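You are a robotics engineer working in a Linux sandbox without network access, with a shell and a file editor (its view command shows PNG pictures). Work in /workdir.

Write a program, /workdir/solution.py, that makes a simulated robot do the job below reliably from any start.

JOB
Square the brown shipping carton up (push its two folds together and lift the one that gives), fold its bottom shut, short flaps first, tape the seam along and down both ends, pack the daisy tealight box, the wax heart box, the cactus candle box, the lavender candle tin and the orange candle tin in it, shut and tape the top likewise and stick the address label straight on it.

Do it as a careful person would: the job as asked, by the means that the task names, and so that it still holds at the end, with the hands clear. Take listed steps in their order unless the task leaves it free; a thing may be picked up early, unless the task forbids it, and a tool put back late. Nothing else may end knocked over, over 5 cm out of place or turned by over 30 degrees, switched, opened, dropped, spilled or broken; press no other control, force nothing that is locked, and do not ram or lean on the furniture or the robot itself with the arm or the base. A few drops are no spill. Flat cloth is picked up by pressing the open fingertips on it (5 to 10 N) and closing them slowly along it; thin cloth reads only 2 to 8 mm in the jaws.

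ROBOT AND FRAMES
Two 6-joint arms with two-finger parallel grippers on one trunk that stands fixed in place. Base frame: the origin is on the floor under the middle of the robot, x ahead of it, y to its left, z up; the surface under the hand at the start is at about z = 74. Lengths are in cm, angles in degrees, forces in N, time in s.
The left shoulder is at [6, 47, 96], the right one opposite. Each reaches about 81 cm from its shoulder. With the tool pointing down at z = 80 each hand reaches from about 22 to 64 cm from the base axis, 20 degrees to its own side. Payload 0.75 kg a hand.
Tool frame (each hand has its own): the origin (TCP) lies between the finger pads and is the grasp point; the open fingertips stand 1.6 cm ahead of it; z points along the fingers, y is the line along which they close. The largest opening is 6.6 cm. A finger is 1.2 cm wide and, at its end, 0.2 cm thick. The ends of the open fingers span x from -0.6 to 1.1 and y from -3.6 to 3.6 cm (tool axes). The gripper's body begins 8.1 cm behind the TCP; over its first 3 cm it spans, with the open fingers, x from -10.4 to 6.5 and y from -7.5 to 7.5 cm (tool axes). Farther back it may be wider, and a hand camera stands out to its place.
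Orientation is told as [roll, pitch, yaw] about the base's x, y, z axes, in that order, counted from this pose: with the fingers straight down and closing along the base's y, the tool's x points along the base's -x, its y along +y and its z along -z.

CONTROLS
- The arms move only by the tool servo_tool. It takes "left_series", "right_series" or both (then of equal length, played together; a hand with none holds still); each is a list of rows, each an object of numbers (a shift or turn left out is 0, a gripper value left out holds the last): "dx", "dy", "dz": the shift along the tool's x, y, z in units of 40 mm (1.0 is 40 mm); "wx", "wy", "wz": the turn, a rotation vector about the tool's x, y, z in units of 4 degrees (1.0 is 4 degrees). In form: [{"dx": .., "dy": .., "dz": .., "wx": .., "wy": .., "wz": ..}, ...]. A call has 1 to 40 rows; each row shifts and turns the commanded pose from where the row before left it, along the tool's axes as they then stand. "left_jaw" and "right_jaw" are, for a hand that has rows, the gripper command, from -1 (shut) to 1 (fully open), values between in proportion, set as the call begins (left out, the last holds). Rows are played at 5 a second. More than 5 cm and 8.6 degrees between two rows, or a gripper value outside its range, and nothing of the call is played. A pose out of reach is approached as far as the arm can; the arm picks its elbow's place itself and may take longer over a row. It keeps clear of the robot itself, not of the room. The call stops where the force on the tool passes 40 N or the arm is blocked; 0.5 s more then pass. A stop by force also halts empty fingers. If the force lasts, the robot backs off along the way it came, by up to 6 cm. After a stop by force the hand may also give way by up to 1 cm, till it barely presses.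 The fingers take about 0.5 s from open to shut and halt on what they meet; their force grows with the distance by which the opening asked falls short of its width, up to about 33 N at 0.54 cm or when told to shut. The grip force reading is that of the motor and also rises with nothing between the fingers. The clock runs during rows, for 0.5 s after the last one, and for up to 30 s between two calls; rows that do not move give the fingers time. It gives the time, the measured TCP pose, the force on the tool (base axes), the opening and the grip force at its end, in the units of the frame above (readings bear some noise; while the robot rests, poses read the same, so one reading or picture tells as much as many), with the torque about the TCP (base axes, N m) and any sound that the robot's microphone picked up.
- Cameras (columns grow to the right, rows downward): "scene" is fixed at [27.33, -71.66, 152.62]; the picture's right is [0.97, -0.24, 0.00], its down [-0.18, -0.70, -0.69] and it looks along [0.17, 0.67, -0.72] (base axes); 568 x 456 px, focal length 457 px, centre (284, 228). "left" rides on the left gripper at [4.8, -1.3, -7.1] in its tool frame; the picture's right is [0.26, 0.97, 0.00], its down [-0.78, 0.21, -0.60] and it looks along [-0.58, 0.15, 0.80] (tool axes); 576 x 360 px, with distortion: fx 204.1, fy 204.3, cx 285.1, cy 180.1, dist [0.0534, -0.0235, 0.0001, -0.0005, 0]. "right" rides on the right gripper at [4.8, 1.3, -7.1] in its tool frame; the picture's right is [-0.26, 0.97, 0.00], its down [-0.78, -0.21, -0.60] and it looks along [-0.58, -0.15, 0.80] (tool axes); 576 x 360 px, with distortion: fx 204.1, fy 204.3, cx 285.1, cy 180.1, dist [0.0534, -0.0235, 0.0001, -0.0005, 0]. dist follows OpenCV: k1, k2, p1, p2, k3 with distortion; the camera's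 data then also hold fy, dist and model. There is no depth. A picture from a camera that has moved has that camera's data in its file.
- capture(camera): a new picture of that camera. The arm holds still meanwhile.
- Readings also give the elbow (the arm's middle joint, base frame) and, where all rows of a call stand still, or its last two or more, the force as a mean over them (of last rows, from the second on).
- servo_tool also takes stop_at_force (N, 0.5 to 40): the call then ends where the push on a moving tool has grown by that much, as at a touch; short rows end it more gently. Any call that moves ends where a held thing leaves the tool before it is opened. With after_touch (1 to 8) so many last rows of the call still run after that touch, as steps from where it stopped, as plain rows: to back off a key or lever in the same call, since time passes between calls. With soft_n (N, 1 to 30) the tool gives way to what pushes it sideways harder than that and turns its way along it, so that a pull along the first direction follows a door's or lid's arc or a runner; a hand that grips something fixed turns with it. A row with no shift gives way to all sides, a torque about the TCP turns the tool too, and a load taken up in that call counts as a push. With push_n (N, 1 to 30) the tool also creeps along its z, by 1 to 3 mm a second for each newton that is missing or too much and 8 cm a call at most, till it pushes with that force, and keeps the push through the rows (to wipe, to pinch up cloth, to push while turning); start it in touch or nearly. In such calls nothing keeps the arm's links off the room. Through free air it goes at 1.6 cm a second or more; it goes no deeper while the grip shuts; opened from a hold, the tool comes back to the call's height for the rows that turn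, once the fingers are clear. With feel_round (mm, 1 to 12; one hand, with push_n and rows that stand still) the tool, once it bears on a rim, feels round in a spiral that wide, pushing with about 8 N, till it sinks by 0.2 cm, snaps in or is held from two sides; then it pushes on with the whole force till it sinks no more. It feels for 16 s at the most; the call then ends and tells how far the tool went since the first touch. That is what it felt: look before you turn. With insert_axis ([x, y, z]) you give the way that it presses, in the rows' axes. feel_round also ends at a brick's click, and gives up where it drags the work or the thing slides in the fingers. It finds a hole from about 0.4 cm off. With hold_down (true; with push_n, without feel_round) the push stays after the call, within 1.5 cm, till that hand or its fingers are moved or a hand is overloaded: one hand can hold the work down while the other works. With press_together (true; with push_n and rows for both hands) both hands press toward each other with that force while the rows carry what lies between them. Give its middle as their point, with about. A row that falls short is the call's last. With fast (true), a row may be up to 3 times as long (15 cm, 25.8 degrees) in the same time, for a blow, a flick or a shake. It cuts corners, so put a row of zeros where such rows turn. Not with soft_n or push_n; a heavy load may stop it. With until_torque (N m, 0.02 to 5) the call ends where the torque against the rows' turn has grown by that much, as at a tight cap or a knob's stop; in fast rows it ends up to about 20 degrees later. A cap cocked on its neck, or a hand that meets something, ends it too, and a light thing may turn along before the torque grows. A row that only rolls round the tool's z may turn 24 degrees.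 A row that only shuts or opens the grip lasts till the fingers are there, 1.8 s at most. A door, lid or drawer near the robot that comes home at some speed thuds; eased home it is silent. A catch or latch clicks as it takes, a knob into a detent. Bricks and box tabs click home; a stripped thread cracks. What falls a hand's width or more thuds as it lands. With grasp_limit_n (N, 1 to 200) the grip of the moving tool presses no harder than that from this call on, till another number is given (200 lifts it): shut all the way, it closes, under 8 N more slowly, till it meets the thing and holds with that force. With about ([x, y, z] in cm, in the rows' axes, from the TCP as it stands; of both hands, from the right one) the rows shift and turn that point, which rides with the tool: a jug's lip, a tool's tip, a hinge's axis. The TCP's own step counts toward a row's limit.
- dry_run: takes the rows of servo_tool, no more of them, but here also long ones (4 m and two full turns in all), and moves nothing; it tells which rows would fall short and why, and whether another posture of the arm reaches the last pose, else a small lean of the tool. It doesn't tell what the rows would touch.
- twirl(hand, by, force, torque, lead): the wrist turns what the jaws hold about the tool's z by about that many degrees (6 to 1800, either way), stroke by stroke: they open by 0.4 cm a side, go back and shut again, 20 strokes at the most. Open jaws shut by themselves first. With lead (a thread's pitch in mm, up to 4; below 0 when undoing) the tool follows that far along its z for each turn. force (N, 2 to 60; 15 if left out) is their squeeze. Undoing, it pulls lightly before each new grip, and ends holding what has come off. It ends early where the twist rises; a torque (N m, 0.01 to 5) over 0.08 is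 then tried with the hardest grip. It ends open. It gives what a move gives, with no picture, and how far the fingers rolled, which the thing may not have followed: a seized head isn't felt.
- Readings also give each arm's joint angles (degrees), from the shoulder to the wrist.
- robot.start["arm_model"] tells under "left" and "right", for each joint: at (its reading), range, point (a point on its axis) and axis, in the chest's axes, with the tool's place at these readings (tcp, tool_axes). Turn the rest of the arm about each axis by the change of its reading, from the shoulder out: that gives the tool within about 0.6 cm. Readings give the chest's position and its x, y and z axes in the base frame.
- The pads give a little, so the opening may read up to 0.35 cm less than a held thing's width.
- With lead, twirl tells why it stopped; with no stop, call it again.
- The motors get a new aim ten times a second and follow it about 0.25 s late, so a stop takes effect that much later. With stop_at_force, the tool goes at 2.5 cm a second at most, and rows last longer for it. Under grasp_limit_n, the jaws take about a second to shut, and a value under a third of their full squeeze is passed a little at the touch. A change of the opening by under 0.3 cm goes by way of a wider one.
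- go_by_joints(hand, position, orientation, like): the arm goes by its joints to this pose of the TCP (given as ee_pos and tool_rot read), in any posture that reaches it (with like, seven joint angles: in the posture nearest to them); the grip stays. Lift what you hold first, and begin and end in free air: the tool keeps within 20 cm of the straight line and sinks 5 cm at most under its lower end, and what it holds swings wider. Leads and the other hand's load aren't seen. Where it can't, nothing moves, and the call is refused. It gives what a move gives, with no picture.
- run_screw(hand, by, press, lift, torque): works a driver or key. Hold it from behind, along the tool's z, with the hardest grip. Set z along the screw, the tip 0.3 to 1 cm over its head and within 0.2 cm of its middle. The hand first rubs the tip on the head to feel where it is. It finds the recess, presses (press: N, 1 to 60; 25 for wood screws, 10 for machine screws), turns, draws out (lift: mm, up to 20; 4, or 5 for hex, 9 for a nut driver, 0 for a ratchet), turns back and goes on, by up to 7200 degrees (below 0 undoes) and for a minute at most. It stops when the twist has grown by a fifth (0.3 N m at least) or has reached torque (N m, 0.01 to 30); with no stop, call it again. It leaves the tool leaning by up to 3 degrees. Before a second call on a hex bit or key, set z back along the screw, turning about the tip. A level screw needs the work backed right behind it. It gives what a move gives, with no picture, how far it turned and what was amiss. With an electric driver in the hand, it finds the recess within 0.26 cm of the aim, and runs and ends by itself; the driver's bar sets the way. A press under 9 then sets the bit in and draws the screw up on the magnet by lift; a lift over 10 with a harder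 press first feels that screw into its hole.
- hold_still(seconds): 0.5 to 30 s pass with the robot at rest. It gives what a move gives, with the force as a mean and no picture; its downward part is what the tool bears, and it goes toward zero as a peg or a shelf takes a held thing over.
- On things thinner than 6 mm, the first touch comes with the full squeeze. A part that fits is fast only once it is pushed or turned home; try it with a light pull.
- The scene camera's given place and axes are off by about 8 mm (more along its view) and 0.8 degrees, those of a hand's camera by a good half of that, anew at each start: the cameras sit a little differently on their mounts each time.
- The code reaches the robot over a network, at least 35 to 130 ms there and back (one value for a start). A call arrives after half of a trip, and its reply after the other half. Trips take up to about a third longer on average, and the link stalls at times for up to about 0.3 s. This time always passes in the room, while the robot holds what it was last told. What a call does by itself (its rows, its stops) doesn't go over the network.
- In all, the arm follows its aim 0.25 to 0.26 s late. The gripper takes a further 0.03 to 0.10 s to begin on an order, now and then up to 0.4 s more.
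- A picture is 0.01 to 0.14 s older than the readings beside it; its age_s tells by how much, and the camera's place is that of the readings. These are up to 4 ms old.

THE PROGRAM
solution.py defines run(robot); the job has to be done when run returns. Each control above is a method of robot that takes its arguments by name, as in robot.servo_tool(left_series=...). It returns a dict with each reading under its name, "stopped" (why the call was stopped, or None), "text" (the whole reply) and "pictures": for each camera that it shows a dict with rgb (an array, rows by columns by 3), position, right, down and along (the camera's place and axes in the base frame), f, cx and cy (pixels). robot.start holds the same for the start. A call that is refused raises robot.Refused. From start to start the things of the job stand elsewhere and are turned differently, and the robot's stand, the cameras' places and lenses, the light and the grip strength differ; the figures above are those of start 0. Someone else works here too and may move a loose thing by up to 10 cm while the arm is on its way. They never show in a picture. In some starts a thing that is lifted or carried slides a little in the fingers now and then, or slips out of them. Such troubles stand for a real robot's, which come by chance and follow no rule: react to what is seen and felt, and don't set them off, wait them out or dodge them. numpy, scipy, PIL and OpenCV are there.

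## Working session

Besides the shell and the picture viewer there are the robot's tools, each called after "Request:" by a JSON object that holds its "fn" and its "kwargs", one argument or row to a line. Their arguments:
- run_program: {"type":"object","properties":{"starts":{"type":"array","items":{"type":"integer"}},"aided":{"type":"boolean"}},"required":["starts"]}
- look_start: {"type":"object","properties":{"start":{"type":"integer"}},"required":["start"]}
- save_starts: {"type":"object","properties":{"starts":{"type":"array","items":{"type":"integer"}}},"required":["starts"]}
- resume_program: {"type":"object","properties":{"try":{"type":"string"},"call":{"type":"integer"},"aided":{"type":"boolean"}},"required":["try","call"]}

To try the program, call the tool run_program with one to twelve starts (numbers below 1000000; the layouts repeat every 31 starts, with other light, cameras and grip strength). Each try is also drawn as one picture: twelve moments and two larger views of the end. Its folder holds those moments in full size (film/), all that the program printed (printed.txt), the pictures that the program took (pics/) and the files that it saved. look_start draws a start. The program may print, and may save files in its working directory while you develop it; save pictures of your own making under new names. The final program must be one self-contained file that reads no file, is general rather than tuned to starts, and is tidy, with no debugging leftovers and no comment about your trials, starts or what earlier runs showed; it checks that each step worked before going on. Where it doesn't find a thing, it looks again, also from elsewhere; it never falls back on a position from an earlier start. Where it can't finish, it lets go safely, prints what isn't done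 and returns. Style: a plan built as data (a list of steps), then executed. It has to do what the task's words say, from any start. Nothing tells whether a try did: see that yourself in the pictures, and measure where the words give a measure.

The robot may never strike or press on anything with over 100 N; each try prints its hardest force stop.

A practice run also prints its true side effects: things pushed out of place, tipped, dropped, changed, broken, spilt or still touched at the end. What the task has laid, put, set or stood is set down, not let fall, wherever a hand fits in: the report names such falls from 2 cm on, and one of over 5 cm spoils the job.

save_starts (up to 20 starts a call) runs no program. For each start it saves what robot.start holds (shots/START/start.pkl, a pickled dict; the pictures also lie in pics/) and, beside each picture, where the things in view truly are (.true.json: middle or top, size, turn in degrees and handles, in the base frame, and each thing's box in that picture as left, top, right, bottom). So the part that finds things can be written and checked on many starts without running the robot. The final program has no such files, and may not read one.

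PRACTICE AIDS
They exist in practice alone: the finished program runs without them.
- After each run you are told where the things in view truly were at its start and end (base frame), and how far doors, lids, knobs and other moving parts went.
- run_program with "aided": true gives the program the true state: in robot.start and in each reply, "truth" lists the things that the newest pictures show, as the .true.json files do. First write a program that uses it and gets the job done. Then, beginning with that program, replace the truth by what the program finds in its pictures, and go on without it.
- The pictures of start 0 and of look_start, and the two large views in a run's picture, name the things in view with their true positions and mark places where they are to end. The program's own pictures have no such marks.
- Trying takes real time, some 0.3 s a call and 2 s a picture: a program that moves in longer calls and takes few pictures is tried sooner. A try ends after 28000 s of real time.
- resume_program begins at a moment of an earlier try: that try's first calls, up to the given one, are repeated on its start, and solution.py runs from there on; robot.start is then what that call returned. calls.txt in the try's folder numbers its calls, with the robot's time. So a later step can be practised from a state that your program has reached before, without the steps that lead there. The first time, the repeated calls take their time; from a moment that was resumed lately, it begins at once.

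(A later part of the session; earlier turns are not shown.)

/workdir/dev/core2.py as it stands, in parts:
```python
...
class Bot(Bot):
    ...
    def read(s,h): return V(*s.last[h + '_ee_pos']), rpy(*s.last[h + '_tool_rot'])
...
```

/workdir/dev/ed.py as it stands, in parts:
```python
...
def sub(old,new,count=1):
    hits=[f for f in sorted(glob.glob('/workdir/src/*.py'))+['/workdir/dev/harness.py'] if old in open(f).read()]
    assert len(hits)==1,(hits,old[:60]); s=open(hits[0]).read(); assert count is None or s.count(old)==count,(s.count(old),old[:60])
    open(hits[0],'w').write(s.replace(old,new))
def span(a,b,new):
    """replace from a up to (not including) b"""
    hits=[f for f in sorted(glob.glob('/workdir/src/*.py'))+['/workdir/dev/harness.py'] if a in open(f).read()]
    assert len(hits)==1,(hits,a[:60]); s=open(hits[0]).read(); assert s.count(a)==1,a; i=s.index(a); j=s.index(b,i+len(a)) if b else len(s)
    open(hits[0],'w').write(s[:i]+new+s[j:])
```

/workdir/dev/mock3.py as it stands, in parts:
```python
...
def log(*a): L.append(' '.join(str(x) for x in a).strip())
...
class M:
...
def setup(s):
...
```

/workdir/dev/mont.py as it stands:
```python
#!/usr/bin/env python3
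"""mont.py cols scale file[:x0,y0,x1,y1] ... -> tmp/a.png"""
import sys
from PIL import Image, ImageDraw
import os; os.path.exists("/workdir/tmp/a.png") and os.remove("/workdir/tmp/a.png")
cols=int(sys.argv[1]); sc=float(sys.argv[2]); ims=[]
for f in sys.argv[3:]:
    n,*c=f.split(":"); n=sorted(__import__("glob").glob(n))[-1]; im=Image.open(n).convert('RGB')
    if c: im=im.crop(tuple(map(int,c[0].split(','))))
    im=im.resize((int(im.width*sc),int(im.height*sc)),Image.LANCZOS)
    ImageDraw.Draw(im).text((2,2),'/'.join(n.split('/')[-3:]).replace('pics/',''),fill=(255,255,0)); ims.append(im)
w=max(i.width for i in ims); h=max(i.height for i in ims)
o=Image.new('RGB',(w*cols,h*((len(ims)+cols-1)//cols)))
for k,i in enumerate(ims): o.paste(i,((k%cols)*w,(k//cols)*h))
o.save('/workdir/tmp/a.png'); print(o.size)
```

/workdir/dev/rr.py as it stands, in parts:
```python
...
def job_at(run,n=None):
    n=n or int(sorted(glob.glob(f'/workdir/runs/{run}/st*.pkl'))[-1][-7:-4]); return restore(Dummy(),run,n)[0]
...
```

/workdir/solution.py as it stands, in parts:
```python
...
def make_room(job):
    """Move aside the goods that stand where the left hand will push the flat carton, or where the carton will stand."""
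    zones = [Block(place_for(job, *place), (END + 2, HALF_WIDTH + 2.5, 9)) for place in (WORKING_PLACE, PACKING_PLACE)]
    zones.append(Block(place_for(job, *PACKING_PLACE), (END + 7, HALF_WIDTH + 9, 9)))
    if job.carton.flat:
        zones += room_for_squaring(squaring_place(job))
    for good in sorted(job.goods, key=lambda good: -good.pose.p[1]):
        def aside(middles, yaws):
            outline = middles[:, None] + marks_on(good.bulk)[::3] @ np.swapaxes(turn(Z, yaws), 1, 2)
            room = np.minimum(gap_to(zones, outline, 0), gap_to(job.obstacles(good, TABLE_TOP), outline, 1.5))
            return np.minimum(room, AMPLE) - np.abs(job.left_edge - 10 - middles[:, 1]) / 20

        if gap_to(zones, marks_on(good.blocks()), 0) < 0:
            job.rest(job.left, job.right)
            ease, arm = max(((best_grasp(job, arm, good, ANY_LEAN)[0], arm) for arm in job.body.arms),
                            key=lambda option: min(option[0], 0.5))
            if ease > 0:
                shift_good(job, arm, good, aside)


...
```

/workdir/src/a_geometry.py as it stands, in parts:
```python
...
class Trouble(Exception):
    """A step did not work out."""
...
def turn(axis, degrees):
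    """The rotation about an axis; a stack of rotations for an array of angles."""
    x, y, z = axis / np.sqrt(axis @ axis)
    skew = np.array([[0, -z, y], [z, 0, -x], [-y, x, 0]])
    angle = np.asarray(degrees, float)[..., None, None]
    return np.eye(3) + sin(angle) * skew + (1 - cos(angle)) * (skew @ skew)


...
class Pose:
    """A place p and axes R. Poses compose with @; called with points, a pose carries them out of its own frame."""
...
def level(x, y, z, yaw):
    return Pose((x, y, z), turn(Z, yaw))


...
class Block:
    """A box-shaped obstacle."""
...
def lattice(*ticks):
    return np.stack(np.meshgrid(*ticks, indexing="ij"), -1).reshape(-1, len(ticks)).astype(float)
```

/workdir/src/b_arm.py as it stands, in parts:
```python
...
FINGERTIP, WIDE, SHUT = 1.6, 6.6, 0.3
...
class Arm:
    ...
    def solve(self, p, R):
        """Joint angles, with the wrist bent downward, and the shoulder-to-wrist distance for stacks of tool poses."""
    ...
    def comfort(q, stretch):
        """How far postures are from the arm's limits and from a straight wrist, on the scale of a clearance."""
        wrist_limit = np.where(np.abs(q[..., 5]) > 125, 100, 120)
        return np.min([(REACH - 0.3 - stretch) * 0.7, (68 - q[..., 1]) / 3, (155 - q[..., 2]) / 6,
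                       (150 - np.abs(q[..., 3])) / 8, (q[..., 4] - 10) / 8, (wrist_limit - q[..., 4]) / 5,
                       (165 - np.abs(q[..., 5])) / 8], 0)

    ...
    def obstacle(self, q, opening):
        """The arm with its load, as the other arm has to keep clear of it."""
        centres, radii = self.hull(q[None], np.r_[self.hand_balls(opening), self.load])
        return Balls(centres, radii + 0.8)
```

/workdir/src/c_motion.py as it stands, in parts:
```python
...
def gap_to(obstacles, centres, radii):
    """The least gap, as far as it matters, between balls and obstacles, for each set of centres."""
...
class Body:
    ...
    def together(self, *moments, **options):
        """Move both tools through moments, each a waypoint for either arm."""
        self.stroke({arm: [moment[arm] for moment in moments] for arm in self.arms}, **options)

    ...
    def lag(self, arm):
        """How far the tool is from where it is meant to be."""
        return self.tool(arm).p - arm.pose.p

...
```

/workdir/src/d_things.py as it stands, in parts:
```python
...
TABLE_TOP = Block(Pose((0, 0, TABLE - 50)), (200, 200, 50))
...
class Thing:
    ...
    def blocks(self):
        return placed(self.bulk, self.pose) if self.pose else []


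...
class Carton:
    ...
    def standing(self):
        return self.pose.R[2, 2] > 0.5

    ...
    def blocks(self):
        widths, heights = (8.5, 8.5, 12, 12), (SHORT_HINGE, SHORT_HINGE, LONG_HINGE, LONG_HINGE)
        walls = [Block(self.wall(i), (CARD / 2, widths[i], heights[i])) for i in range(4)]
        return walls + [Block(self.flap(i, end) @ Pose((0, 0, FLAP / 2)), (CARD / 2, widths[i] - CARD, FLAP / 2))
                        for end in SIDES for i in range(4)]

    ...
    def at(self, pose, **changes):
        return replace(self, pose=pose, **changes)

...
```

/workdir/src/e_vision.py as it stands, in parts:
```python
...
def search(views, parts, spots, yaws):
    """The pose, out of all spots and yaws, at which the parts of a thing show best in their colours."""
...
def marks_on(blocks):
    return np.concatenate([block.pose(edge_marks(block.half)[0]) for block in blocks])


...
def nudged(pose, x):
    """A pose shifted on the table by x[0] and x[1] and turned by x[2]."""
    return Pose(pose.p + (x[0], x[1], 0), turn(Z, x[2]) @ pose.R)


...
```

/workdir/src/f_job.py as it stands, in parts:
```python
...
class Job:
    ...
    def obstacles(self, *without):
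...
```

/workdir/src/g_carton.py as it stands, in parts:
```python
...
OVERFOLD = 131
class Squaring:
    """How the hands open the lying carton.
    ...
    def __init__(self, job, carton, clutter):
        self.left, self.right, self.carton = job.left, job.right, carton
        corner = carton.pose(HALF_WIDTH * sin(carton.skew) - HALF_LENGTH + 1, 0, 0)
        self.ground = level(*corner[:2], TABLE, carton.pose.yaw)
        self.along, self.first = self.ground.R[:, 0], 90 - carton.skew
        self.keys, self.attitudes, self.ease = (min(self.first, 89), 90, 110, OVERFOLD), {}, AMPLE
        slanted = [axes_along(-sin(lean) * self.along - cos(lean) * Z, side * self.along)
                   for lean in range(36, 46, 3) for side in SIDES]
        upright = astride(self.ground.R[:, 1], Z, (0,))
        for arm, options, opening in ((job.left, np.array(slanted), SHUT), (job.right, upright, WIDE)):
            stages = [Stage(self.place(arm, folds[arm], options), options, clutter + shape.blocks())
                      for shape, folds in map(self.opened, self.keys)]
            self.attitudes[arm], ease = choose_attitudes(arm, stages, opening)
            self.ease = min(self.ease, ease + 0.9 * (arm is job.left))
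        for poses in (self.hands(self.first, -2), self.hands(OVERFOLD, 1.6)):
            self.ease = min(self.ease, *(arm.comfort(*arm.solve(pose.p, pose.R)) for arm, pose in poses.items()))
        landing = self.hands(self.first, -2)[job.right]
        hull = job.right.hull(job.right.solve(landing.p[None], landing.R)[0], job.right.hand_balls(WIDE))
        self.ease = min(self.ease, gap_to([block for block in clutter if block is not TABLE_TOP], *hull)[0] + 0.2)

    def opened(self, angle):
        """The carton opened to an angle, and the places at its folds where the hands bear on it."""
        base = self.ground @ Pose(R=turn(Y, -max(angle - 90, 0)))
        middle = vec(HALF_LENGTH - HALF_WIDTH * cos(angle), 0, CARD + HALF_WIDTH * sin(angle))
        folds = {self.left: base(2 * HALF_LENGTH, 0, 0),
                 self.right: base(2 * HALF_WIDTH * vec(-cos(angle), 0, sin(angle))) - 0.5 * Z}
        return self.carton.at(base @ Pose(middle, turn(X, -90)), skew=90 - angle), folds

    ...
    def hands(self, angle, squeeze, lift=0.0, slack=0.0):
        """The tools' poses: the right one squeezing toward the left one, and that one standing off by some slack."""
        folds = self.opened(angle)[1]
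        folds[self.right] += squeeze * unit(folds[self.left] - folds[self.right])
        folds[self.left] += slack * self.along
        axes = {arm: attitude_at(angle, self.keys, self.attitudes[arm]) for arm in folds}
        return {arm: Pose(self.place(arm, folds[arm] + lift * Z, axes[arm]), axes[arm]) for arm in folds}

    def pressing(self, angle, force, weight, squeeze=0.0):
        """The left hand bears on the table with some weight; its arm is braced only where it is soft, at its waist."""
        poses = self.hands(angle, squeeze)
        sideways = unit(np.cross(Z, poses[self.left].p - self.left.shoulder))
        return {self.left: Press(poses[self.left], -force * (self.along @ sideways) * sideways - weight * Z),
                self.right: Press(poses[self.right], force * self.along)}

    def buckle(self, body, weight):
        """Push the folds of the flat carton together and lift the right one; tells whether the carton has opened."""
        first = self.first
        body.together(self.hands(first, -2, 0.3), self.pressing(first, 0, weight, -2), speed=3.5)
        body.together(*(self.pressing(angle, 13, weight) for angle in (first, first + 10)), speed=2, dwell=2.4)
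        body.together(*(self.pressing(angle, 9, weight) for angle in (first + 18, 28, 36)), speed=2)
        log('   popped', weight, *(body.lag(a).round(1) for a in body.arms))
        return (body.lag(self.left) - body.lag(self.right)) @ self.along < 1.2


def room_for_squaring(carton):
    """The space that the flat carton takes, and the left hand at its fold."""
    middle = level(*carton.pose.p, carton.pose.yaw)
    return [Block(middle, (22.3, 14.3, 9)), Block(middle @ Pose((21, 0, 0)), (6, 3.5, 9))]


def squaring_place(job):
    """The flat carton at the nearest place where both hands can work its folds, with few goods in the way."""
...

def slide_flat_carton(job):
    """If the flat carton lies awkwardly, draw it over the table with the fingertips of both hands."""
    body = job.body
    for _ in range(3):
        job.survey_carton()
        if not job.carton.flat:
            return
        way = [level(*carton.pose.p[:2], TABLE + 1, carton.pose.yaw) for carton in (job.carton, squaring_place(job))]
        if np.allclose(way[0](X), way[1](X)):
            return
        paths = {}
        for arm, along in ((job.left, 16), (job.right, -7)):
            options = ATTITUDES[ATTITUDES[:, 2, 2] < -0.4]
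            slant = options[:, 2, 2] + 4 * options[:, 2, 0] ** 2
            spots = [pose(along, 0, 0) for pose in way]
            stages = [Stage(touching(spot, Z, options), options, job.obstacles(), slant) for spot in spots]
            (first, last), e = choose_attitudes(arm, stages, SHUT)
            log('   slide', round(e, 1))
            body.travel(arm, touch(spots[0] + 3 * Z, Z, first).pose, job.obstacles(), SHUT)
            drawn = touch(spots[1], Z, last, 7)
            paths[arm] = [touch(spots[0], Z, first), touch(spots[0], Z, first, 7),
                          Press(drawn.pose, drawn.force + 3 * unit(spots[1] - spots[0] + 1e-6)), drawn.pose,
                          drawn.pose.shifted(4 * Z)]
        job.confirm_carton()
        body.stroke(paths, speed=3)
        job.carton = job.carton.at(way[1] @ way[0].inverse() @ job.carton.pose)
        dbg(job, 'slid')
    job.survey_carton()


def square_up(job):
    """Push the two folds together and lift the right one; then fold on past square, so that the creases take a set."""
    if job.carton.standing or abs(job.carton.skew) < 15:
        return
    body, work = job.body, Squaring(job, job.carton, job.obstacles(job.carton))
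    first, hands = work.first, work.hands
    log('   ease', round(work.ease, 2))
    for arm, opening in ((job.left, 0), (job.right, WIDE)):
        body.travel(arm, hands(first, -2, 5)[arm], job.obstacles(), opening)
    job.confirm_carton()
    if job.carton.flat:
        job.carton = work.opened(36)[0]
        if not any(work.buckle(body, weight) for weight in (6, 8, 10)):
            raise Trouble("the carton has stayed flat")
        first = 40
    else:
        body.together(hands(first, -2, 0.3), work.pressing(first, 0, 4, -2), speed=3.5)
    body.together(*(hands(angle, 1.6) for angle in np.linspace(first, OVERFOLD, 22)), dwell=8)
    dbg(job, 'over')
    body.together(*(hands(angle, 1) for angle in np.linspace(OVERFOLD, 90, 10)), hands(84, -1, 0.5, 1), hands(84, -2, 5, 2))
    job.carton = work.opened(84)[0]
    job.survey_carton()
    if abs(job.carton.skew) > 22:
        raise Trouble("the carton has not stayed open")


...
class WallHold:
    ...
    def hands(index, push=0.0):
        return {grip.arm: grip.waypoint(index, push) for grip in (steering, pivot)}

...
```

```bash
cd /workdir && cat dev/ed.py dev/mock3.py; cat > tmp/e.py <<'E'
exec(open('/workdir/dev/ed.py').read())
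span('''        landing = self.hands(self.first, -2)[job.right]''','''    def opened(self, angle):''','''        clutter = [block for block in clutter if block is not TABLE_TOP]
        left, right = (arm.obstacle(arm.solve(pose.p, pose.R)[0], opening)
                       for (arm, pose), opening in zip(self.hands(self.first, -2).items(), (SHUT, WIDE)))
        self.ease = min(self.ease, gap_to(clutter, left.centres, left.radii), gap_to(clutter, right.centres, right.radii - 1),
                        gap_to(clutter, marks_on(self.opened(90)[0].blocks()), 1))
        middle = level(*carton.pose.p, carton.pose.yaw)
        self.room = [Block(middle, (22.3, 14.3, 9)), Block(middle @ Pose((21, 0, 0)), (6, 3.5, 9)), left]

''')
span('''    def buckle(self, body, weight):''','''def slide_flat_carton(job):''','''    def buckle(self, body):
        """Push the folds of the flat carton together and lift the right one; tells whether the carton has opened."""
        first = self.first
        body.together(self.hands(first, -2, 0.3), self.pressing(first, 0, -2), speed=3.5)
        if body.lag(self.left)[2] > 0.6:
            raise Trouble("the left hand does not get down to the table")
        body.together(*(self.pressing(angle, 13) for angle in (first, first + 10)), speed=2, dwell=2.4)
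        body.together(*(self.pressing(angle, 9) for angle in (first + 18, 28, 36)), speed=2)
        log('   popped', *(body.lag(a).round(1) for a in body.arms))
        return -1.5 < (body.lag(self.left) - body.lag(self.right)) @ self.along < 1.2


def best_squaring(job):
    """The squaring at the nearest place where both hands can work the flat carton's folds, with few goods in the way."""
    carton, best = job.carton, (np.inf, None)
    fixed = job.obstacles(carton, TABLE_TOP, *job.goods)
    moves = lattice((3, 0, -3, -6, -9), (-6, -3, 0, 3, 6, 9, 12), (-16, -8, 0, 8, 16, 24))
    efforts = np.linalg.norm(moves * (1, 1, 0.3), axis=1) / 10 + 0.6 * moves.any(1)
    for move, effort in zip(moves[efforts.argsort()], np.sort(efforts)):
        shifted = carton.at(nudged(carton.pose, move))
        effort += max(job.edge + 10 - shifted.pose.p[0], 0)
        if effort < best[0] and not (move.any() and gap_to(fixed, marks_on(shifted.blocks()), 1) < 0):
            work = Squaring(job, shifted, fixed + [TABLE_TOP])
            effort += 4 * max(0.55 - work.ease, 0)
            effort += 0.7 * sum(gap_to(work.room, marks_on(good.blocks()), 0) < 0 for good in job.goods)
            best = min(best, (effort, work), key=lambda option: option[0])
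    log('   squaring place', round(best[0], 1), round(best[1].ease, 1), (best[1].carton.pose.p - carton.pose.p)[:2], round(best[1].carton.pose.yaw - carton.pose.yaw))
    return best[1]


''')
sub('''    def pressing(self, angle, force, weight, squeeze=0.0):
        """The left hand bears on the table with some weight; its''','''    def pressing(self, angle, force, squeeze=0.0):
        """The left hand bears on the table; its''')
sub('''sideways - weight * Z)''','''sideways - 6 * Z)''')
sub('''        if not any(work.buckle(body, weight) for weight in (6, 8, 10)):''','''        if not any(work.buckle(body) for _ in range(3)):''')
sub('''work.pressing(first, 0, 4, -2)''','''work.pressing(first, 0, -2)''')
sub('''for carton in (job.carton, squaring_place(job))]''','''for carton in (job.carton, best_squaring(job).carton)]''')
sub('''zones += room_for_squaring(squaring_place(job))''','''zones += best_squaring(job).room''')
E
python3 tmp/e.py; cat src/e_vision.py | sed -n 1,400p | grep -n "def \|^class "; grep -n "def marks_on" -A8 src/e_vision.py; grep -n "def find_carton" -A32 src/e_vision.py
```

```text
import glob
def sub(old,new,count=1):
    hits=[f for f in sorted(glob.glob('/workdir/src/*.py'))+['/workdir/dev/harness.py'] if old in open(f).read()]
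    assert len(hits)==1,(hits,old[:60]); s=open(hits[0]).read(); assert count is None or s.count(old)==count,(s.count(old),old[:60])
    open(hits[0],'w').write(s.replace(old,new))
def span(a,b,new):
    """replace from a up to (not including) b"""
    hits=[f for f in sorted(glob.glob('/workdir/src/*.py'))+['/workdir/dev/harness.py'] if a in open(f).read()]
    assert len(hits)==1,(hits,a[:60]); s=open(hits[0]).read(); assert s.count(a)==1,a; i=s.index(a); j=s.index(b,i+len(a)) if b else len(s)
    open(hits[0],'w').write(s[:i]+new+s[j:])
"""plan-only run on the true layouts: python3 dev/mock3.py first-step last-step layouts..."""
import sys,os,json,glob,pickle
exec(open('/workdir/dev/rr.py').read())
L=[]
def log(*a): L.append(' '.join(str(x) for x in a).strip())
def dbg(*a): pass
class M:
    Refused=KeyError; n=0
    def servo_tool(s,**k):
        b=s.job.body; r=dict(b.reading,text='heard: rip',stopped=None); r['clock']=round(r['clock']+k.get('seconds',0)+.7+max([len(v) for v in k.values() if isinstance(v,list)]+[0])/5,1); s.n+=1
        for a in b.arms:
            r[a.name+'_joint angles']=np.insert(a.q-a.zero_error,2,0)
            if a.name+'_jaw' in k:
                w=a.opening
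                if w==0:
                    for t in s.job.standing():
                        if t is not s.job.feeder and np.linalg.norm(t.pose.p-a.pose.p)<(6 if t is s.job.gun else 2): w=2.1 if t is s.job.gun else 2*t.bulk[0].half[1] if 'box' in t.name else 5
                r[a.name+'_grip_width']=w
        return r
    hold_still=servo_tool
def find_thing(v,t,s): return t.pose or job.carton.pose@Pose((0,4,TOP))
def find_carton(v,c): return c
def see_which_way_up(j): j.survey_carton(0,1.2)
def gun_in_hand(j,v): return GUN_HANG
def refine(v,m,s,r=0): return np.zeros(len(s)),np.zeros(len(s)),1
Job.look=lambda *a,**k:[]
def setup(s):
    m=M(); m.start=pickle.load(open(f'/workdir/shots/{s}/start.pkl','rb')); job=m.job=Job(m)
    D={t['name']:t for c in('scene','left','right') for t in (lambda T:T if isinstance(T,list) else T['things'])(json.load(open(f'/workdir/shots/{s}/pics/000_{c}.true.json')))}
    t=D.get('brown shipping carton'); flat=Carton(Pose(R=turn(X,-90)),88)
    if t: P=level(*t['centre'],t['yaw']+180)@Pose((-8.6,0,0))
    else: t=D['brown shipping carton back wall']; P=level(*t['centre'],wrap(atan2(t['axis'][1],t['axis'][0]),180)+90)@Pose((8.4,0,0))
    job.carton=flat.at(P@flat.pose).resting()
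    x,y,w=map(float,'44,-53,6 45,-59,24 38,-57,-12 49,-56,6 41,-52,24 40,-58,2 39,-55,6 37,-53,24 38,-56,18 45,-64,6 41,-49,12 40,-58,18 40,-50,-12 44,-55,8 43,-62,18 37,-55,18 44,-55,12 32,-62,12 32,-62,-6 43,-48,0 39,-59,6 36,-63,18 41,-46,22 33.5,-54.6,-12 44,-56,0 46,-56,12 39,-53,0 35,-53,6 37,-59,6 45,-59,0 41,-56,12'.split()[s].split(',')); job.gun.pose=level(x,y,76.9,w)
    t=D['address label']; job.feeder.pose=level(*t['centre'],t['yaw']+90)
    for g in job.goods:
        t=D.get(g.name); 
        if t: g.pose=level(*t['centre'],t['yaw'])
        else:
            S=lattice(range(40,62,2),range(20,30,2),(76,)); g.pose=level(*S[gap_to(job.obstacles(TABLE_TOP),S[:,None],0).argmax()][:2],74+g.height,0)
    job.rest(job.right,job.left)
    return job
if __name__=='__main__':
    a,b=int(sys.argv[1]),int(sys.argv[2])
    for s in map(int,sys.argv[3:]):
        job=setup(s); print(f'## {s} edge {job.edge} carton {job.carton.pose.p[:2].round()} {job.carton.pose.yaw:.0f}',flush=True)
        for i,st in enumerate(PLAN[:b+1]):
            if i<2 or st.action.__name__.startswith('check'): continue
            L.clear(); bad=None
            try: st.action(job,*st.arguments)
            except Trouble as e: bad=f'!!{e} {[f.name for f in traceback.extract_tb(e.__traceback__)[1:]]}'
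            L[:]=[l for l in L if not l.startswith('packed')]
            if i>=a and L or bad: print(i,' '.join('; '.join(L).split()).replace('. ',' ').replace('.]',']'),bad or '')
            if bad: break
        else: print('done t',job.body.reading['clock'],'calls',job.body.robot.n)
5:class Eye:
8:    def __init__(self, name, arm=None):
14:class View:
17:    def __init__(self, eye, picture, reading):
40:    def past(self, screens):
46:    def in_sight(self, points):
51:    def pose(self):
56:    def project(self, points):
62:    def share_of(self, paint):
67:    def votes(self, paint, points):
74:def sample(image, pixels, order=1, outside=0):
78:def core_of(blocks):
84:def search(views, parts, spots, yaws):
99:def edge_marks(half):
110:def marks_on(blocks):
114:class Outline:
117:    def __init__(self, view, blocks, paint, reach):
144:    def misfit(self, marks):
148:def refine(views, model, spread, reaches=(2, 1.2, 0.7, 0.5)):
157:        def misfit(guess):
173:def nudged(pose, x):
178:def around(point, span, step=1.2):
183:def find_thing(views, thing, spots):
195:def fit_carton(views, carton, span):
203:    def shaped(x):
213:def other_shapes(carton):
222:def find_carton(views, carton):
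231:def find_table_edge(views, axis, inward, along):
238:def find_front_edge(view):
242:def calibrate(eyes, views, carton):
249:    def model(x):
110:def marks_on(blocks):
111-    return np.concatenate([block.pose(edge_marks(block.half)[0]) for block in blocks])
112-
113-
114-class Outline:
115-    """The marks on the outline of some blocks in a view, each matched with the nearby edge of their colour."""
116-
117-    def __init__(self, view, blocks, paint, reach):
118-        self.view, camera = view, view.pose
222:def find_carton(views, carton):
223-    """The carton as the views show it, or None. If it is not as expected, other places and shapes are tried."""
224-    fits = [fit_carton(views, carton, 0)]
225-    if fits[0][0] < 0.7:
226-        fits += [fit_carton(views, shape, 15) for shape in (carton, *other_shapes(carton))]
227-    matched, found = max(fits, key=lambda fit: fit[0])
228-    return found if matched > 0.55 else None
229-
230-
231-def find_table_edge(views, axis, inward, along):
232-    """Of the ticks that run inward on an axis, the one at which the bright table top begins, all along the edge."""
233-    points = inward[:, None, None] * axis + along[:, None] * (X + Y - axis) + TABLE * Z
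234-    rise = np.diff([sample(view.share_of(paper), view.project(points), outside=np.nan) for view in views], axis=1)
235-    return inward[np.convolve(np.nansum(np.maximum(rise, 0), (0, 2)), np.ones(3), "same").argmax()]
236-
237-
238-def find_front_edge(view):
239-    return find_table_edge([view], X, np.arange(12, 42, 0.25), np.arange(-45, 20, 1.5))
240-
241-
242-def calibrate(eyes, views, carton):
243-    """Fit the errors of cameras and arms so that all views agree on the carton; returns it and the share matched."""
244-    panels = carton.at(Pose(R=carton.pose.R)).blocks()
245-    spread = [3, 3, 5]
246-    for eye in eyes:
247-        spread += [0.45] * 3 + [0.4] * 3 + [0.8, 0.5, 0.5, 3, 3, 3, 0.8, 0.8, 0.3] if eye.arm else [0.8, 0.8, 1.2] + [0.8] * 3
248-
249-    def model(x):
250-        rest = x[3:]
251-        for eye in eyes:
252-            eye.mount_error, rest = Pose(rest[:3], from_rotvec(rest[3:6])), rest[6:]
253-            if eye.arm:
254-                eye.arm.zero_error, eye.arm.base_error, rest = rest[:6], rest[6:9], rest[9:]
```

```bash
cd /workdir && python3 - <<'E'
s=open('dev/mock3.py').read()
i=s.index('def setup(s):'); j=s.index("if __name__")
s=s[:i]+'''def setup(s):
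    import re
    for f in sorted(glob.glob('/workdir/runs/*/log.txt'))[::-1]:
        run=f.split('/')[-2]; k=re.search(r'mark (\\d+).*next 2:',open(f).read())
        if k and int(run.split('start')[1])%31==s: break
    job=job_at(run,int(k[1])); m=job.body.robot=M(); m.job=job
    if not hasattr(job,'left_edge'): job.left_edge=max(g.pose.p[1] for g in job.goods)+7
    return job
'''+s[j:]
open('dev/mock3.py','w').write(s)
E
(python3 dev/mock3.py 2 4 $(seq 0 15) > tmp/m1.txt 2>&1 & python3 dev/mock3.py 2 4 $(seq 16 30) > tmp/m2.txt 2>&1; wait); cat tmp/m1.txt tmp/m2.txt | grep -v "^done" | sed 's/squaring place/SP/g; s/; popped.*//; s/spot \[[^]]*\] [0-9]*/to/g; s/grasp //g' | tr '\n' ' ' | sed 's/## /\n/g'
```

```text
0 edge 24.5 carton [ 47. -21.] 107 2 SP 0.0 0.8 [0 0] 0  3 SP 0.0 0.8 [0 0] 0  4 ease 0.31 
1 edge 23.75 carton [ 46. -21.] 108 2 SP 2.6 0.3 [-3 0] 0; to 0.8 0.0; left cactus [29 9] 1.5 0  3 SP 1.9 0.3 [-3 0] 0; slide 1.5; slide 1.5; SP 1.0 0.3 [0 0] 0  4 ease 0.31 
2 edge 24.25 carton [ 41. -25.] 114 2 SP 1.2 0.9 [ 0 -3] -16  3 SP 1.2 0.9 [ 0 -3] -16; slide 1.5; slide 1.5; SP 0.0 0.9 [0 0] 0  4 ease 0.75 
3 edge 29.25 carton [ 51. -11.] 100 2 SP 1.4 0.6 [-6 -3] 16  3 SP 1.4 0.6 [-6 -3] 16; slide 1.5; slide 1.5; SP 0.0 0.6 [0 0] 0  4 ease 0.63 
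4 edge 24.5 carton [ 41. -17.] 90 2 SP 1.9 0.6 [-6 0] 0; to 1.5 1.2; left cactus [36 12] 1.4 0  3 SP 1.2 0.6 [-6 0] 0; slide 1.5; slide 1.5; SP 0.0 0.6 [0 0] 0  4 ease 0.64 
5 edge 29.25 carton [ 48. -20.] 85 2 SP 2.2 0.9 [-6 0] 24; to 1.5 1.4; left lavend [32 -4] 1.5 10  3 SP 1.5 0.9 [-6 0] 24; slide 1.5; slide 1.5; SP 0.0 0.9 [0 0] 0  4 ease 0.92 
6 edge 24.0 carton [ 41. -22.] 94 2 SP 0.7 0.6 [0 0] 0; to 1.5 1.2; left cactus [34 8] 1.5 0  3 SP 0.0 0.6 [0 0] 0  4 ease 0.62 
7 edge 24.5 carton [ 47. -20.] 100 2 SP 1.7 0.6 [-3 3] 0; to 1.5 0.9; left cactus [34 10] 1.4 0  3 SP 1.0 0.6 [-3 3] 0; slide 1.5; slide 1.5; SP 0.0 0.6 [0 0] 0  4 ease -0.37 
8 edge 25.5 carton [ 39. -19.] 90 2 SP 1.4 1.5 [0 0] 0; to 1.5 1.5; left daisy [44 20] 1.4 0; to 1.4 1.2; left cactus [38 8] 1.5 0  3 SP 0.0 1.5 [0 0] 0  4 ease 1.14 
9 edge 24.5 carton [ 44. -31.] 107 2 SP 0.7 1.4 [0 0] 0; to 1.4 1.4; left cactus [31 3] 1.5 0; to 1.5 1.0; left lavend [45 1] 1.5 20  3 SP 0.0 1.4 [0 0] 0  4 ease 1.04 
10 edge 29.25 carton [ 49. -12.] 90 2 SP 1.5 1.5 [-9 -3] 0  3 SP 1.5 1.5 [-9 -3] 0; slide 1.5; slide 1.5; SP 0.0 1.5 [0 0] 0  4 ease 0.82 
11 edge 25.25 carton [ 43. -20.] 96 2 SP 1.3 0.8 [-6 3] -8  3 SP 1.3 0.8 [-6 3] -8; slide 1.5; slide 1.5; SP 0.0 0.8 [0 0] 0  4 ease 0.3 
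12 edge 24.5 carton [ 42. -18.] 75 2 SP 1.4 0.6 [-3 -6] 16  3 SP 1.4 0.6 [-3 -6] 16; slide 1.5; slide 1.5; SP 0.0 0.6 [0 0] 0  4 ease 0.56 
13 edge 24.25 carton [ 48. -22.] 82 2 SP 2.2 0.8 [-6 0] 24; to 1.4 1.2; left cactus [40 5] 1.5 0  3 SP 1.5 0.8 [-6 0] 24; slide 1.5; slide 1.5; SP 0.0 0.8 [0 0] 0  4 ease 0.81 
14 edge 29.5 carton [ 50. -22.] 90 2 SP 1.7 0.6 [-3 0] 8; to 1.5 1.3; left lavend [46 7] 1.5 10; to 1.5 0.7; left cactus [36 3] 1.5 0  3 SP 1.0 0.6 [-3 0] 8; slide 1.5; slide 1.5; SP 0.0 0.6 [0 0] 0  4 ease 0.56 
15 edge 24.5 carton [ 45. -17.] 90 2 SP 1.0 0.6 [-3 0] 8  3 SP 1.0 0.6 [-3 0] 8; slide 1.5; slide 1.5; SP 0.0 0.6 [0 0] 0  4 ease 0.64 
16 edge 24.75 carton [ 42. -19.] 78 2 SP 1.7 0.8 [-3 0] 8; to 1.5 1.2; left lavend [41 10] 1.5 0  3 SP 1.0 0.8 [-3 0] 8; slide 1.5; slide 1.5; SP 0.0 0.8 [0 0] 0  4 ease 0.83 
17 edge 24.75 carton [ 49. -24.] 84 2 SP 1.9 0.6 [-3 0] 16; to 1.4 1.2; left cactus [40 5] 1.5 0; to 1.5 1.1; left lavend [49 4] 1.5 20  3 SP 1.2 0.6 [-3 0] 16; slide 1.3; slide 1.5; SP 0.0 0.6 [0 0] 0  4 ease 0.57 
18 edge 24.75 carton [ 41. -21.] 99 2 SP 1.7 0.8 [-3 -3] 0; to 1.5 1.3; left cactus [30 6] 1.4 0  3 SP 1.0 0.8 [-3 -3] 0; slide 1.5; slide 1.5; SP 0.0 0.8 [0 0] 0  4 ease 0.35 
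19 edge 29.25 carton [ 45. -17.] 95 2 SP 1.2 0.7 [-3 0] 16  3 SP 1.2 0.7 [-3 0] 16; slide 1.5; slide 1.5; SP 0.0 0.7 [0 0] 0  4 ease 0.08 
20 edge 25.25 carton [ 41. -28.] 115 2 SP 2.6 0.7 [0 3] -16; to 0.9 0.9; left daisy [40 15] 1.4 0; to 1.5 1.2; left lavend [46 2] 1.5 20; to 1.1 1.2; left cactus [32 2] 1.5 0  3 SP 1.2 0.7 [0 3] -16; slide 1.5; slide 1.5; SP 0.0 0.7 [0 0] 0  4 ease 0.66 
21 edge 24.5 carton [ 51. -27.] 84 2 SP 1.9 0.5 [-9 -3] 8; to 1.4 1.2; left lavend [47 -1] 1.4 40; to 0.9 0.3; left cactus [32 -2] 1.5 0  3 SP 1.6 1.3 [-9 0] 16; slide 0.1; slide 1.5; SP 0.0 1.3 [0 0] 0  4 ease 0.51 
22 edge 24.5 carton [42. -9.] 89 2 SP 2.0 1.4 [-6 -3] 0; to 1.5 1.5; left cactus [35 18] 1.4 0  3 SP 1.3 1.4 [-6 -3] 0; slide 1.5; slide 1.5; SP 0.0 1.4 [0 0] 0  4 ease 0.68 
23 edge 20.0 carton [ 36. -24.] 105 2 SP 5.8 -0.3 [3 0] -8; to 1.4 1.4; left lavend [40 5] 1.4 20; to 1.4 1.2; left cactus [31 4] 1.4 0  3 SP 4.4 -0.3 [3 0] -8; slide 1.5; slide 1.5; SP 3.4 -0.3 [0 0] 0  4 ease -0.3 
24 edge 29.5 carton [ 44. -15.] 90 2 SP 1.4 0.6 [-3 -6] -16  3 SP 1.4 0.6 [-3 -6] -16; slide 1.5; slide 1.5; SP 0.0 0.6 [0 0] 0  4 ease 0.62 
25 edge 24.75 carton [ 40. -22.] 90 2 SP 0.7 0.6 [0 0] 0; to 1.4 1.1; left lavend [44 10] 1.5 0  3 SP 0.0 0.6 [0 0] 0  4 ease 0.64 
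26 edge 30.0 carton [ 44. -23.] 80 2 SP 2.1 0.7 [-3 0] 24; to 1.0 0.9; left cactus [35 6] 1.5 0  3 SP 1.4 0.7 [-3 0] 24; slide 1.5; slide 1.5; SP 0.0 0.7 [0 0] 0  4 ease 0.38 
27 edge 24.75 carton [ 42. -19.] 109 2 SP 2.2 0.4 [-3 0] -8; to 1.4 1.3; left cactus [31 9] 1.5 0  3 SP 1.5 0.4 [-3 0] -8; slide 1.5; slide 1.5; SP 0.5 0.4 [0 0] 0  4 ease 0.42 
28 edge 24.25 carton [ 48. -22.] 88 2 SP 2.1 1.0 [-6 0] 16; to 1.0 0.6; left cactus [32 6] 1.5 0  3 SP 1.4 1.0 [-6 0] 16; slide 1.5; slide 1.5; SP 0.0 1.0 [0 0] 0  4 ease 0.43 
29 edge 29.75 carton [ 46. -22.] 107 2 SP 0.7 0.9 [0 0] 0; to 1.5 1.4; left wax he [36 12] 1.5 0  3 SP 0.0 0.9 [0 0] 0  4 ease 0.86 
30 edge 29.0 carton [ 49. -22.] 90 2 SP 1.7 0.6 [-3 0] 8; to 1.5 1.2; left lavend [46 6] 1.5 10  3 SP 1.0 0.6 [-3 0] 8; slide 1.5; slide 1.5; SP 0.0 0.6 [0 0] 0  4 ease 0.62 
```

```bash
cd /workdir && cat > tmp/t2.py <<'E'
__name__='x'
exec(open('/workdir/dev/mock3.py').read())
job=setup(23); carton=job.carton
fixed = job.obstacles(carton, TABLE_TOP, *job.goods)
for move in lattice((0,3,6),(-6,-3,0),(-24,-16,-8,0)):
    sh=carton.at(nudged(carton.pose,move)); w=Squaring(job,sh,fixed+[TABLE_TOP]); H=w.hands(w.first,-2); G=w.hands(OVERFOLD,1.6)
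    L,R=[a.obstacle(a.solve(p.p,p.R)[0],o) for (a,p),o in zip(H.items(),(SHUT,WIDE))]
    print(move,round(w.ease,1),'flat',gap_to(fixed,marks_on(sh.blocks()),1).round(1),'open',gap_to(fixed,marks_on(w.opened(90)[0].blocks()),1).round(1),'L',gap_to(fixed,L.centres,L.radii).round(1),'R',gap_to(fixed,R.centres,R.radii-1).round(1),np.round([a.comfort(*a.solve(p.p,p.R)) for K in (H,G) for a,p in K.items()],1))
E
python3 tmp/t2.py; python3 dev/mont.py 1 1.3 shots/23/pics/000_scene.png
```

```text
[  0.  -6. -24.] -0.3 flat -2.3 open 1.5 L 0.5 R -0.3 [2.7 1.9 0.6 5. ]
[  0.  -6. -16.] -0.5 flat -2.3 open 1.5 L 0.4 R -0.5 [2.7 2.4 2.5 6. ]
[ 0. -6. -8.] -1.9 flat -1.9 open -1.0 L 1.0 R -1.9 [1.5 2.8 2.9 6.6]
[ 0. -6.  0.] -3.4 flat -3.1 open -3.4 L 2.0 R -2.4 [0.5 3.2 2.1 6.6]
[  0.  -3. -24.] -1.1 flat -1.3 open 1.5 L -1.1 R 2.5 [3.6 1.9 2.2 4.5]
[  0.  -3. -16.] -0.2 flat -0.1 open 1.5 L -0.2 R 1.1 [2.4 2.3 3.8 5.5]
[ 0. -3. -8.] -1.6 flat -0.8 open -1.0 L -0.1 R -1.6 [1.2 2.7 2.5 6.5]
[ 0. -3.  0.] -3.4 flat -3.1 open -3.4 L 2.0 R 0.2 [0.1 3.2 1.6 6.7]
[  0.   0. -24.] -1.3 flat -1.3 open 1.5 L -1.3 R 4.6 [3.6 1.8 3.8 4. ]
[  0.   0. -16.] -0.3 flat 1.3 open 1.5 L -0.3 R 1.8 [2.3 2.3 3.5 5. ]
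[ 0.  0. -8.] -1.0 flat -0.8 open -1.0 L -0.1 R 1.1 [1.  2.7 2.3 6. ]
[0. 0. 0.] -3.4 flat -3.1 open -3.4 L 1.6 R 2.6 [0.6 3.2 1.3 6.8]
[  3.  -6. -24.] -1.3 flat -2.3 open 2.0 L -1.3 R 0.3 [ 0.5  2.3 -0.4  5.3]
[  3.  -6. -16.] -1.9 flat -2.3 open 4.4 L 0.3 R -1.9 [3.3 2.8 1.3 6.3]
[ 3. -6. -8.] -3.5 flat -2.3 open 2.0 L 0.2 R -3.5 [1.9 3.2 2.9 6.8]
[ 3. -6.  0.] -1.9 flat -2.3 open -0.4 L 1.3 R -1.9 [0.9 3.7 2.5 6.8]
[  3.  -3. -24.] -1.5 flat -0.8 open 2.0 L -1.5 R 1.2 [-0.4  2.3  1.1  4.8]
[  3.  -3. -16.] -1.8 flat -0.4 open 4.4 L -0.5 R -1.8 [2.9 2.7 3.  5.8]
[ 3. -3. -8.] -1.0 flat -0.1 open 2.0 L -0.3 R -1.0 [1.6 3.2 3.  6.8]
[ 3. -3.  0.] -0.4 flat -0.1 open -0.4 L 0.8 R 0.2 [0.5 3.7 2.  6.9]
[  3.   0. -24.] -1.8 flat 1.7 open 2.0 L -1.8 R 1.9 [4.1 2.3 2.4 4.3]
[  3.   0. -16.] -0.5 flat 2.6 open 3.0 L -0.5 R 0.6 [2.7 2.7 4.  5.3]
[ 3.  0. -8.] -0.3 flat 2.2 open 1.4 L -0.3 R 1.6 [1.5 3.2 2.7 6.3]
[3. 0. 0.] -0.4 flat -0.1 open -0.4 L 0.4 R 1.1 [0.6 3.7 1.7 7.1]
[  6.  -6. -24.] -3.1 flat -2.3 open -0.6 L -3.1 R -1.9 [-1.2  2.8 -1.8  5.5]
[  6.  -6. -16.] -3.6 flat -2.3 open 1.7 L -0.2 R -3.6 [2.2 3.2 0.1 6.5]
[ 6. -6. -8.] -2.9 flat -2.3 open 1.9 L 2.1 R -2.9 [2.4 3.7 1.9 7. ]
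[ 6. -6.  0.] -3.2 flat -2.3 open 2.1 L 1.4 R -3.2 [1.3 4.2 2.9 7. ]
[  6.  -3. -24.] -4.3 flat -0.7 open -0.6 L -4.3 R -1.7 [-0.   2.7 -0.2  5. ]
[  6.  -3. -16.] -1.8 flat -0.4 open 1.7 L -1.3 R -1.8 [3.1 3.2 1.7 6. ]
[ 6. -3. -8.] -0.4 flat -0.4 open 1.9 L -0.3 R -0.4 [2.1 3.7 3.4 7. ]
[ 6. -3.  0.] -1.9 flat -1.6 open 2.1 L 1.4 R -1.9 [0.9 4.2 2.4 7.2]
[  6.   0. -24.] -4.5 flat -0.5 open -0.6 L -4.5 R 0.2 [2.7 2.7 1.  4.5]
[  6.   0. -16.] -1.8 flat 1.7 open 1.7 L -1.8 R 1.0 [3.1 3.2 3.2 5.6]
[ 6.  0. -8.] -0.3 flat 0.4 open 1.4 L -0.3 R 1.2 [1.9 3.6 3.2 6.6]
[6. 0. 0.] -0.3 flat -1.6 open 0.2 L -0.3 R 0.5 [0.7 4.2 2.1 7.3]
(738, 592)
```

View /workdir/tmp/a.png

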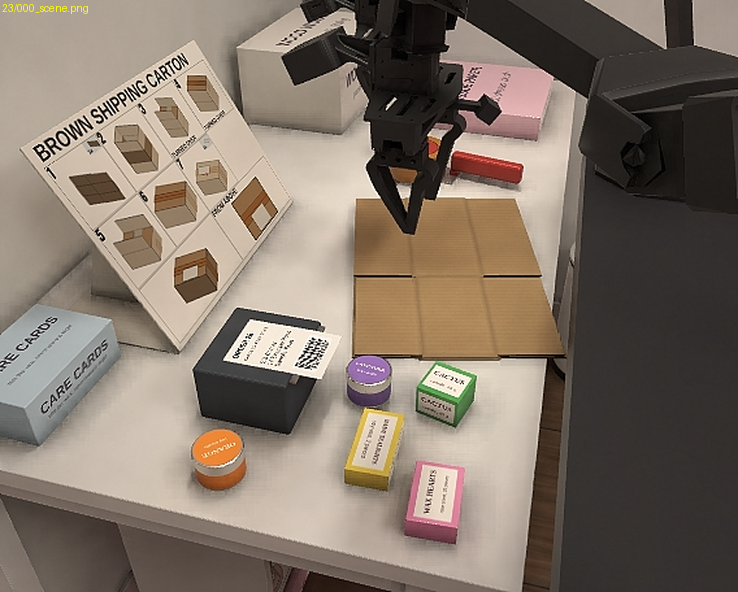

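```bash
cd /workdir && cat > tmp/e.py <<'E'
exec(open('/workdir/dev/ed.py').read())
sub('''side * self.along)
                   for lean in range(36, 46, 3) for side in SIDES]''','''side * self.along) @ turn(Y, aside)
                   for lean in range(36, 46, 3) for side in SIDES for aside in (0, -8, 8)]''')
E
python3 tmp/e.py; cat > dev/m34 <<'E'
cd /workdir; (python3 dev/mock3.py $1 $2 $(seq 0 15) > tmp/m1.txt 2>&1 & python3 dev/mock3.py $1 $2 $(seq 16 30) > tmp/m2.txt 2>&1; wait); cat tmp/m1.txt tmp/m2.txt
E
chmod +x dev/m34; dev/m34 2 4 | grep -v "^done" | sed 's/squaring place/SP/g; s/; popped.*//; s/spot \[[^]]*\] [0-9]*/to/g; s/grasp //g; s/ edge.*//; s/; slide 1.5//g; s/to 1[.0-9]* 1[.0-9]*; //g; s/ \[[-0-9 ]*\] 1.[45] 0//g' | tr '\n' ' ' | sed 's/## /\n/g'
```

```text
0 2 SP 0.0 0.8 [0 0] 0  3 SP 0.0 0.8 [0 0] 0  4 ease 0.77 
1 2 SP 1.9 0.8 [-3 0] -16; to 1.3 -0.0; left lavend  3 SP 1.2 0.8 [-3 0] -16; SP 0.0 0.8 [0 0] 0  4 ease 0.84 
2 2 SP 1.2 0.9 [ 0 -3] -16  3 SP 1.2 0.9 [ 0 -3] -16; SP 0.0 0.9 [0 0] 0  4 ease 0.75 
3 2 SP 1.4 1.5 [-6 -3] 16  3 SP 1.4 1.5 [-6 -3] 16; SP 0.0 1.5 [0 0] 0  4 ease 0.51 
4 2 SP 1.9 0.6 [-6 0] 0; left cactus  3 SP 1.2 0.6 [-6 0] 0; SP 0.0 0.6 [0 0] 0  4 ease 0.64 
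5 2 SP 0.9 0.8 [ 0 -3] 0; left lavend [32 -4] 1.5 10  3 SP 0.9 0.8 [ 0 -3] 0; SP 0.0 0.8 [0 0] 0  4 ease 0.83 
6 2 SP 0.7 0.6 [0 0] 0; left cactus  3 SP 0.0 0.6 [0 0] 0  4 ease 0.62 
7 2 SP 1.7 0.6 [-3 3] 0; to 1.5 0.9; left cactus  3 SP 1.0 0.6 [-3 3] 0; SP 0.0 0.6 [0 0] 0  4 ease -0.37 
8 2 SP 1.4 1.5 [0 0] 0; left daisy; left cactus  3 SP 0.0 1.5 [0 0] 0  4 ease 1.14 
9 2 SP 0.7 0.9 [0 0] 0; left cactus; to 1.4 0.5; left lavend [45 1] 1.5 20  3 SP 0.0 0.9 [0 0] 0  4 ease 0.86 
10 2 SP 0.7 0.8 [0 0] 0; to 1.5 0.9; left lavend  3 SP 0.0 0.8 [0 0] 0  4 ease 0.83 
11 2 SP 0.7 1.1 [0 0] 0; left cactus  3 SP 0.0 1.1 [0 0] 0  4 ease 1.11 
12 2 SP 0.8 0.8 [0 0] 8  3 SP 0.8 0.8 [0 0] 8; SP 0.0 0.8 [0 0] 0  4 ease 0.29 
13 2 SP 2.2 1.0 [-6 0] 24; left cactus  3 SP 1.5 1.0 [-6 0] 24; SP 0.0 1.0 [0 0] 0  4 ease 0.92 
14 2 SP 1.4 0.8 [0 0] 0; left lavend [46 7] 1.5 10; to 1.4 0.7; left cactus  3 SP 0.0 0.8 [0 0] 0  4 ease 0.32 
15 2 SP 0.7 0.8 [0 0] 0; left lavend  3 SP 0.0 0.8 [0 0] 0  4 ease 0.84 
16 2 SP 0.0 0.8 [0 0] 0  3 SP 0.0 0.8 [0 0] 0  4 ease 0.12 
17 2 SP 1.9 0.6 [-3 0] 16; left cactus; left lavend [49 4] 1.5 20  3 SP 1.1 0.7 [-3 3] 8; slide 1.3; SP 0.0 0.7 [0 0] 0  4 ease 0.66 
18 2 SP 1.0 0.7 [ 3 -3] 0  3 SP 1.0 0.7 [ 3 -3] 0; SP 0.0 0.7 [0 0] 0  4 ease 0.18 
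19 2 SP 1.5 0.8 [0 0] -8; left lavend  3 SP 0.8 0.8 [0 0] -8; SP 0.0 0.8 [0 0] 0  4 ease 0.73 
20 2 SP 2.6 0.7 [0 3] -16; to 0.9 0.9; left daisy; left lavend [46 2] 1.5 20; left cactus  3 SP 1.2 0.7 [0 3] -16; SP 0.0 0.7 [0 0] 0  4 ease 0.66 
21 2 SP 1.9 0.5 [-9 -3] 8; left lavend [47 -1] 1.4 40; to 0.9 0.3; left cactus  3 SP 1.5 0.7 [-9 0] 8; slide 0.1; SP 0.0 0.7 [0 0] 0  4 ease 0.46 
22 2 SP 2.0 1.4 [-6 -3] 0; left cactus  3 SP 1.3 1.4 [-6 -3] 0; SP 0.0 1.4 [0 0] 0  4 ease 0.94 
23 2 SP 1.9 0.6 [3 0] -16; left lavend [40 5] 1.4 20  3 SP 1.2 0.6 [3 0] -16; slide 1.4; SP 0.0 0.6 [0 0] 0  4 ease 0.33 
24 2 SP 0.7 1.1 [0 0] 0; left lavend  3 SP 0.0 1.1 [0 0] 0  4 ease 1.06 
25 2 SP 1.0 1.1 [ 0 -3] 8  3 SP 1.0 1.1 [ 0 -3] 8; SP 0.0 1.1 [0 0] 0  4 ease 0.99 
26 2 SP 1.9 0.3 [0 0] 0; left lavend [49 6] 1.5 10  3 SP 1.2 0.3 [0 0] 0  4 ease 0.26 
27 2 SP 2.2 0.4 [-3 0] -8; left cactus  3 SP 1.5 0.4 [-3 0] -8; SP 0.5 0.4 [0 0] 0  4 ease 0.42 
28 2 SP 1.6 0.8 [-3 0] 0; left lavend [45 6] 1.5 10  3 SP 0.9 0.8 [-3 0] 0; SP 0.0 0.8 [0 0] 0  4 ease 0.82 
29 2 SP 0.7 1.5 [0 0] 0; left wax he  3 SP 0.0 1.5 [0 0] 0  4 ease 0.47 
30 2 SP 0.7 0.8 [0 0] 0; to 1.5 0.5; left lavend [46 6] 1.5 10  3 SP 0.0 0.8 [0 0] 0  4 ease 0.82 
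```

```bash
cd /workdir && cat > tmp/t2.py <<'E'
__name__='x'
exec(open('/workdir/dev/mock3.py').read())
for s in (7,16,18):
    job=setup(s); make_room(job); slide_flat_carton(job); carton=job.carton
    w=Squaring(job,carton,job.obstacles(carton)); H=w.hands(w.first,-2)
    L,R=[a.obstacle(a.solve(p.p,p.R)[0],o) for (a,p),o in zip(H.items(),(SHUT,WIDE))]
    print(s,w.ease,[(t.name[:6],float(gap_to(t.blocks(),L.centres,L.radii).round(1)),float(gap_to(t.blocks(),R.centres,R.radii-1).round(1))) for t in job.standing()])
E
python3 tmp/t2.py
```

```text
7 -0.36974885831937376 [('tape g', 6.2, 0.6), ('label ', 1.9, 7.2), ('daisy ', 4.6, 7.2), ('wax he', 6.2, 7.2), ('cactus', 2.3, 7.2), ('lavend', 0.7, 7.2), ('orange', 2.6, 7.2)]Traceback (most recent call last):
  File "/workdir/tmp/t2.py", line 4, in <module>
    job=setup(s); make_room(job); slide_flat_carton(job); carton=job.carton
                  ~~~~~~~~~^^^^^
  File "/workdir/src/i_goods.py", line 134, in make_room
    zones += best_squaring(job).room
             ~~~~~~~~~~~~~^^^^^
  File "/workdir/src/g_carton.py", line 92, in best_squaring
    log('   squaring place', round(best[0], 1), round(best[1].ease, 1), (best[1].carton.pose.p - carton.pose.p)[:2], round(best[1].carton.pose.yaw - carton.pose.yaw))
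    ~~~^^^^^^^^^^^^^^^^^^^^^^^^^^^^^^^^^^^^^^^^^^^^^^^^^^^^^^^^^^^^^^^^^^^^^^^^^^^^^^^^^^^^^^^^^^^^^^^^^^^^^^^^^^^^^^^^^^^^^^^^^^^^^^^^^^^^^^^^^^^^^^^^^^^^^^^^^^^^^^^
  File "<string>", line 5, in log
AttributeError: 'Balls' object has no attribute 'append'
```

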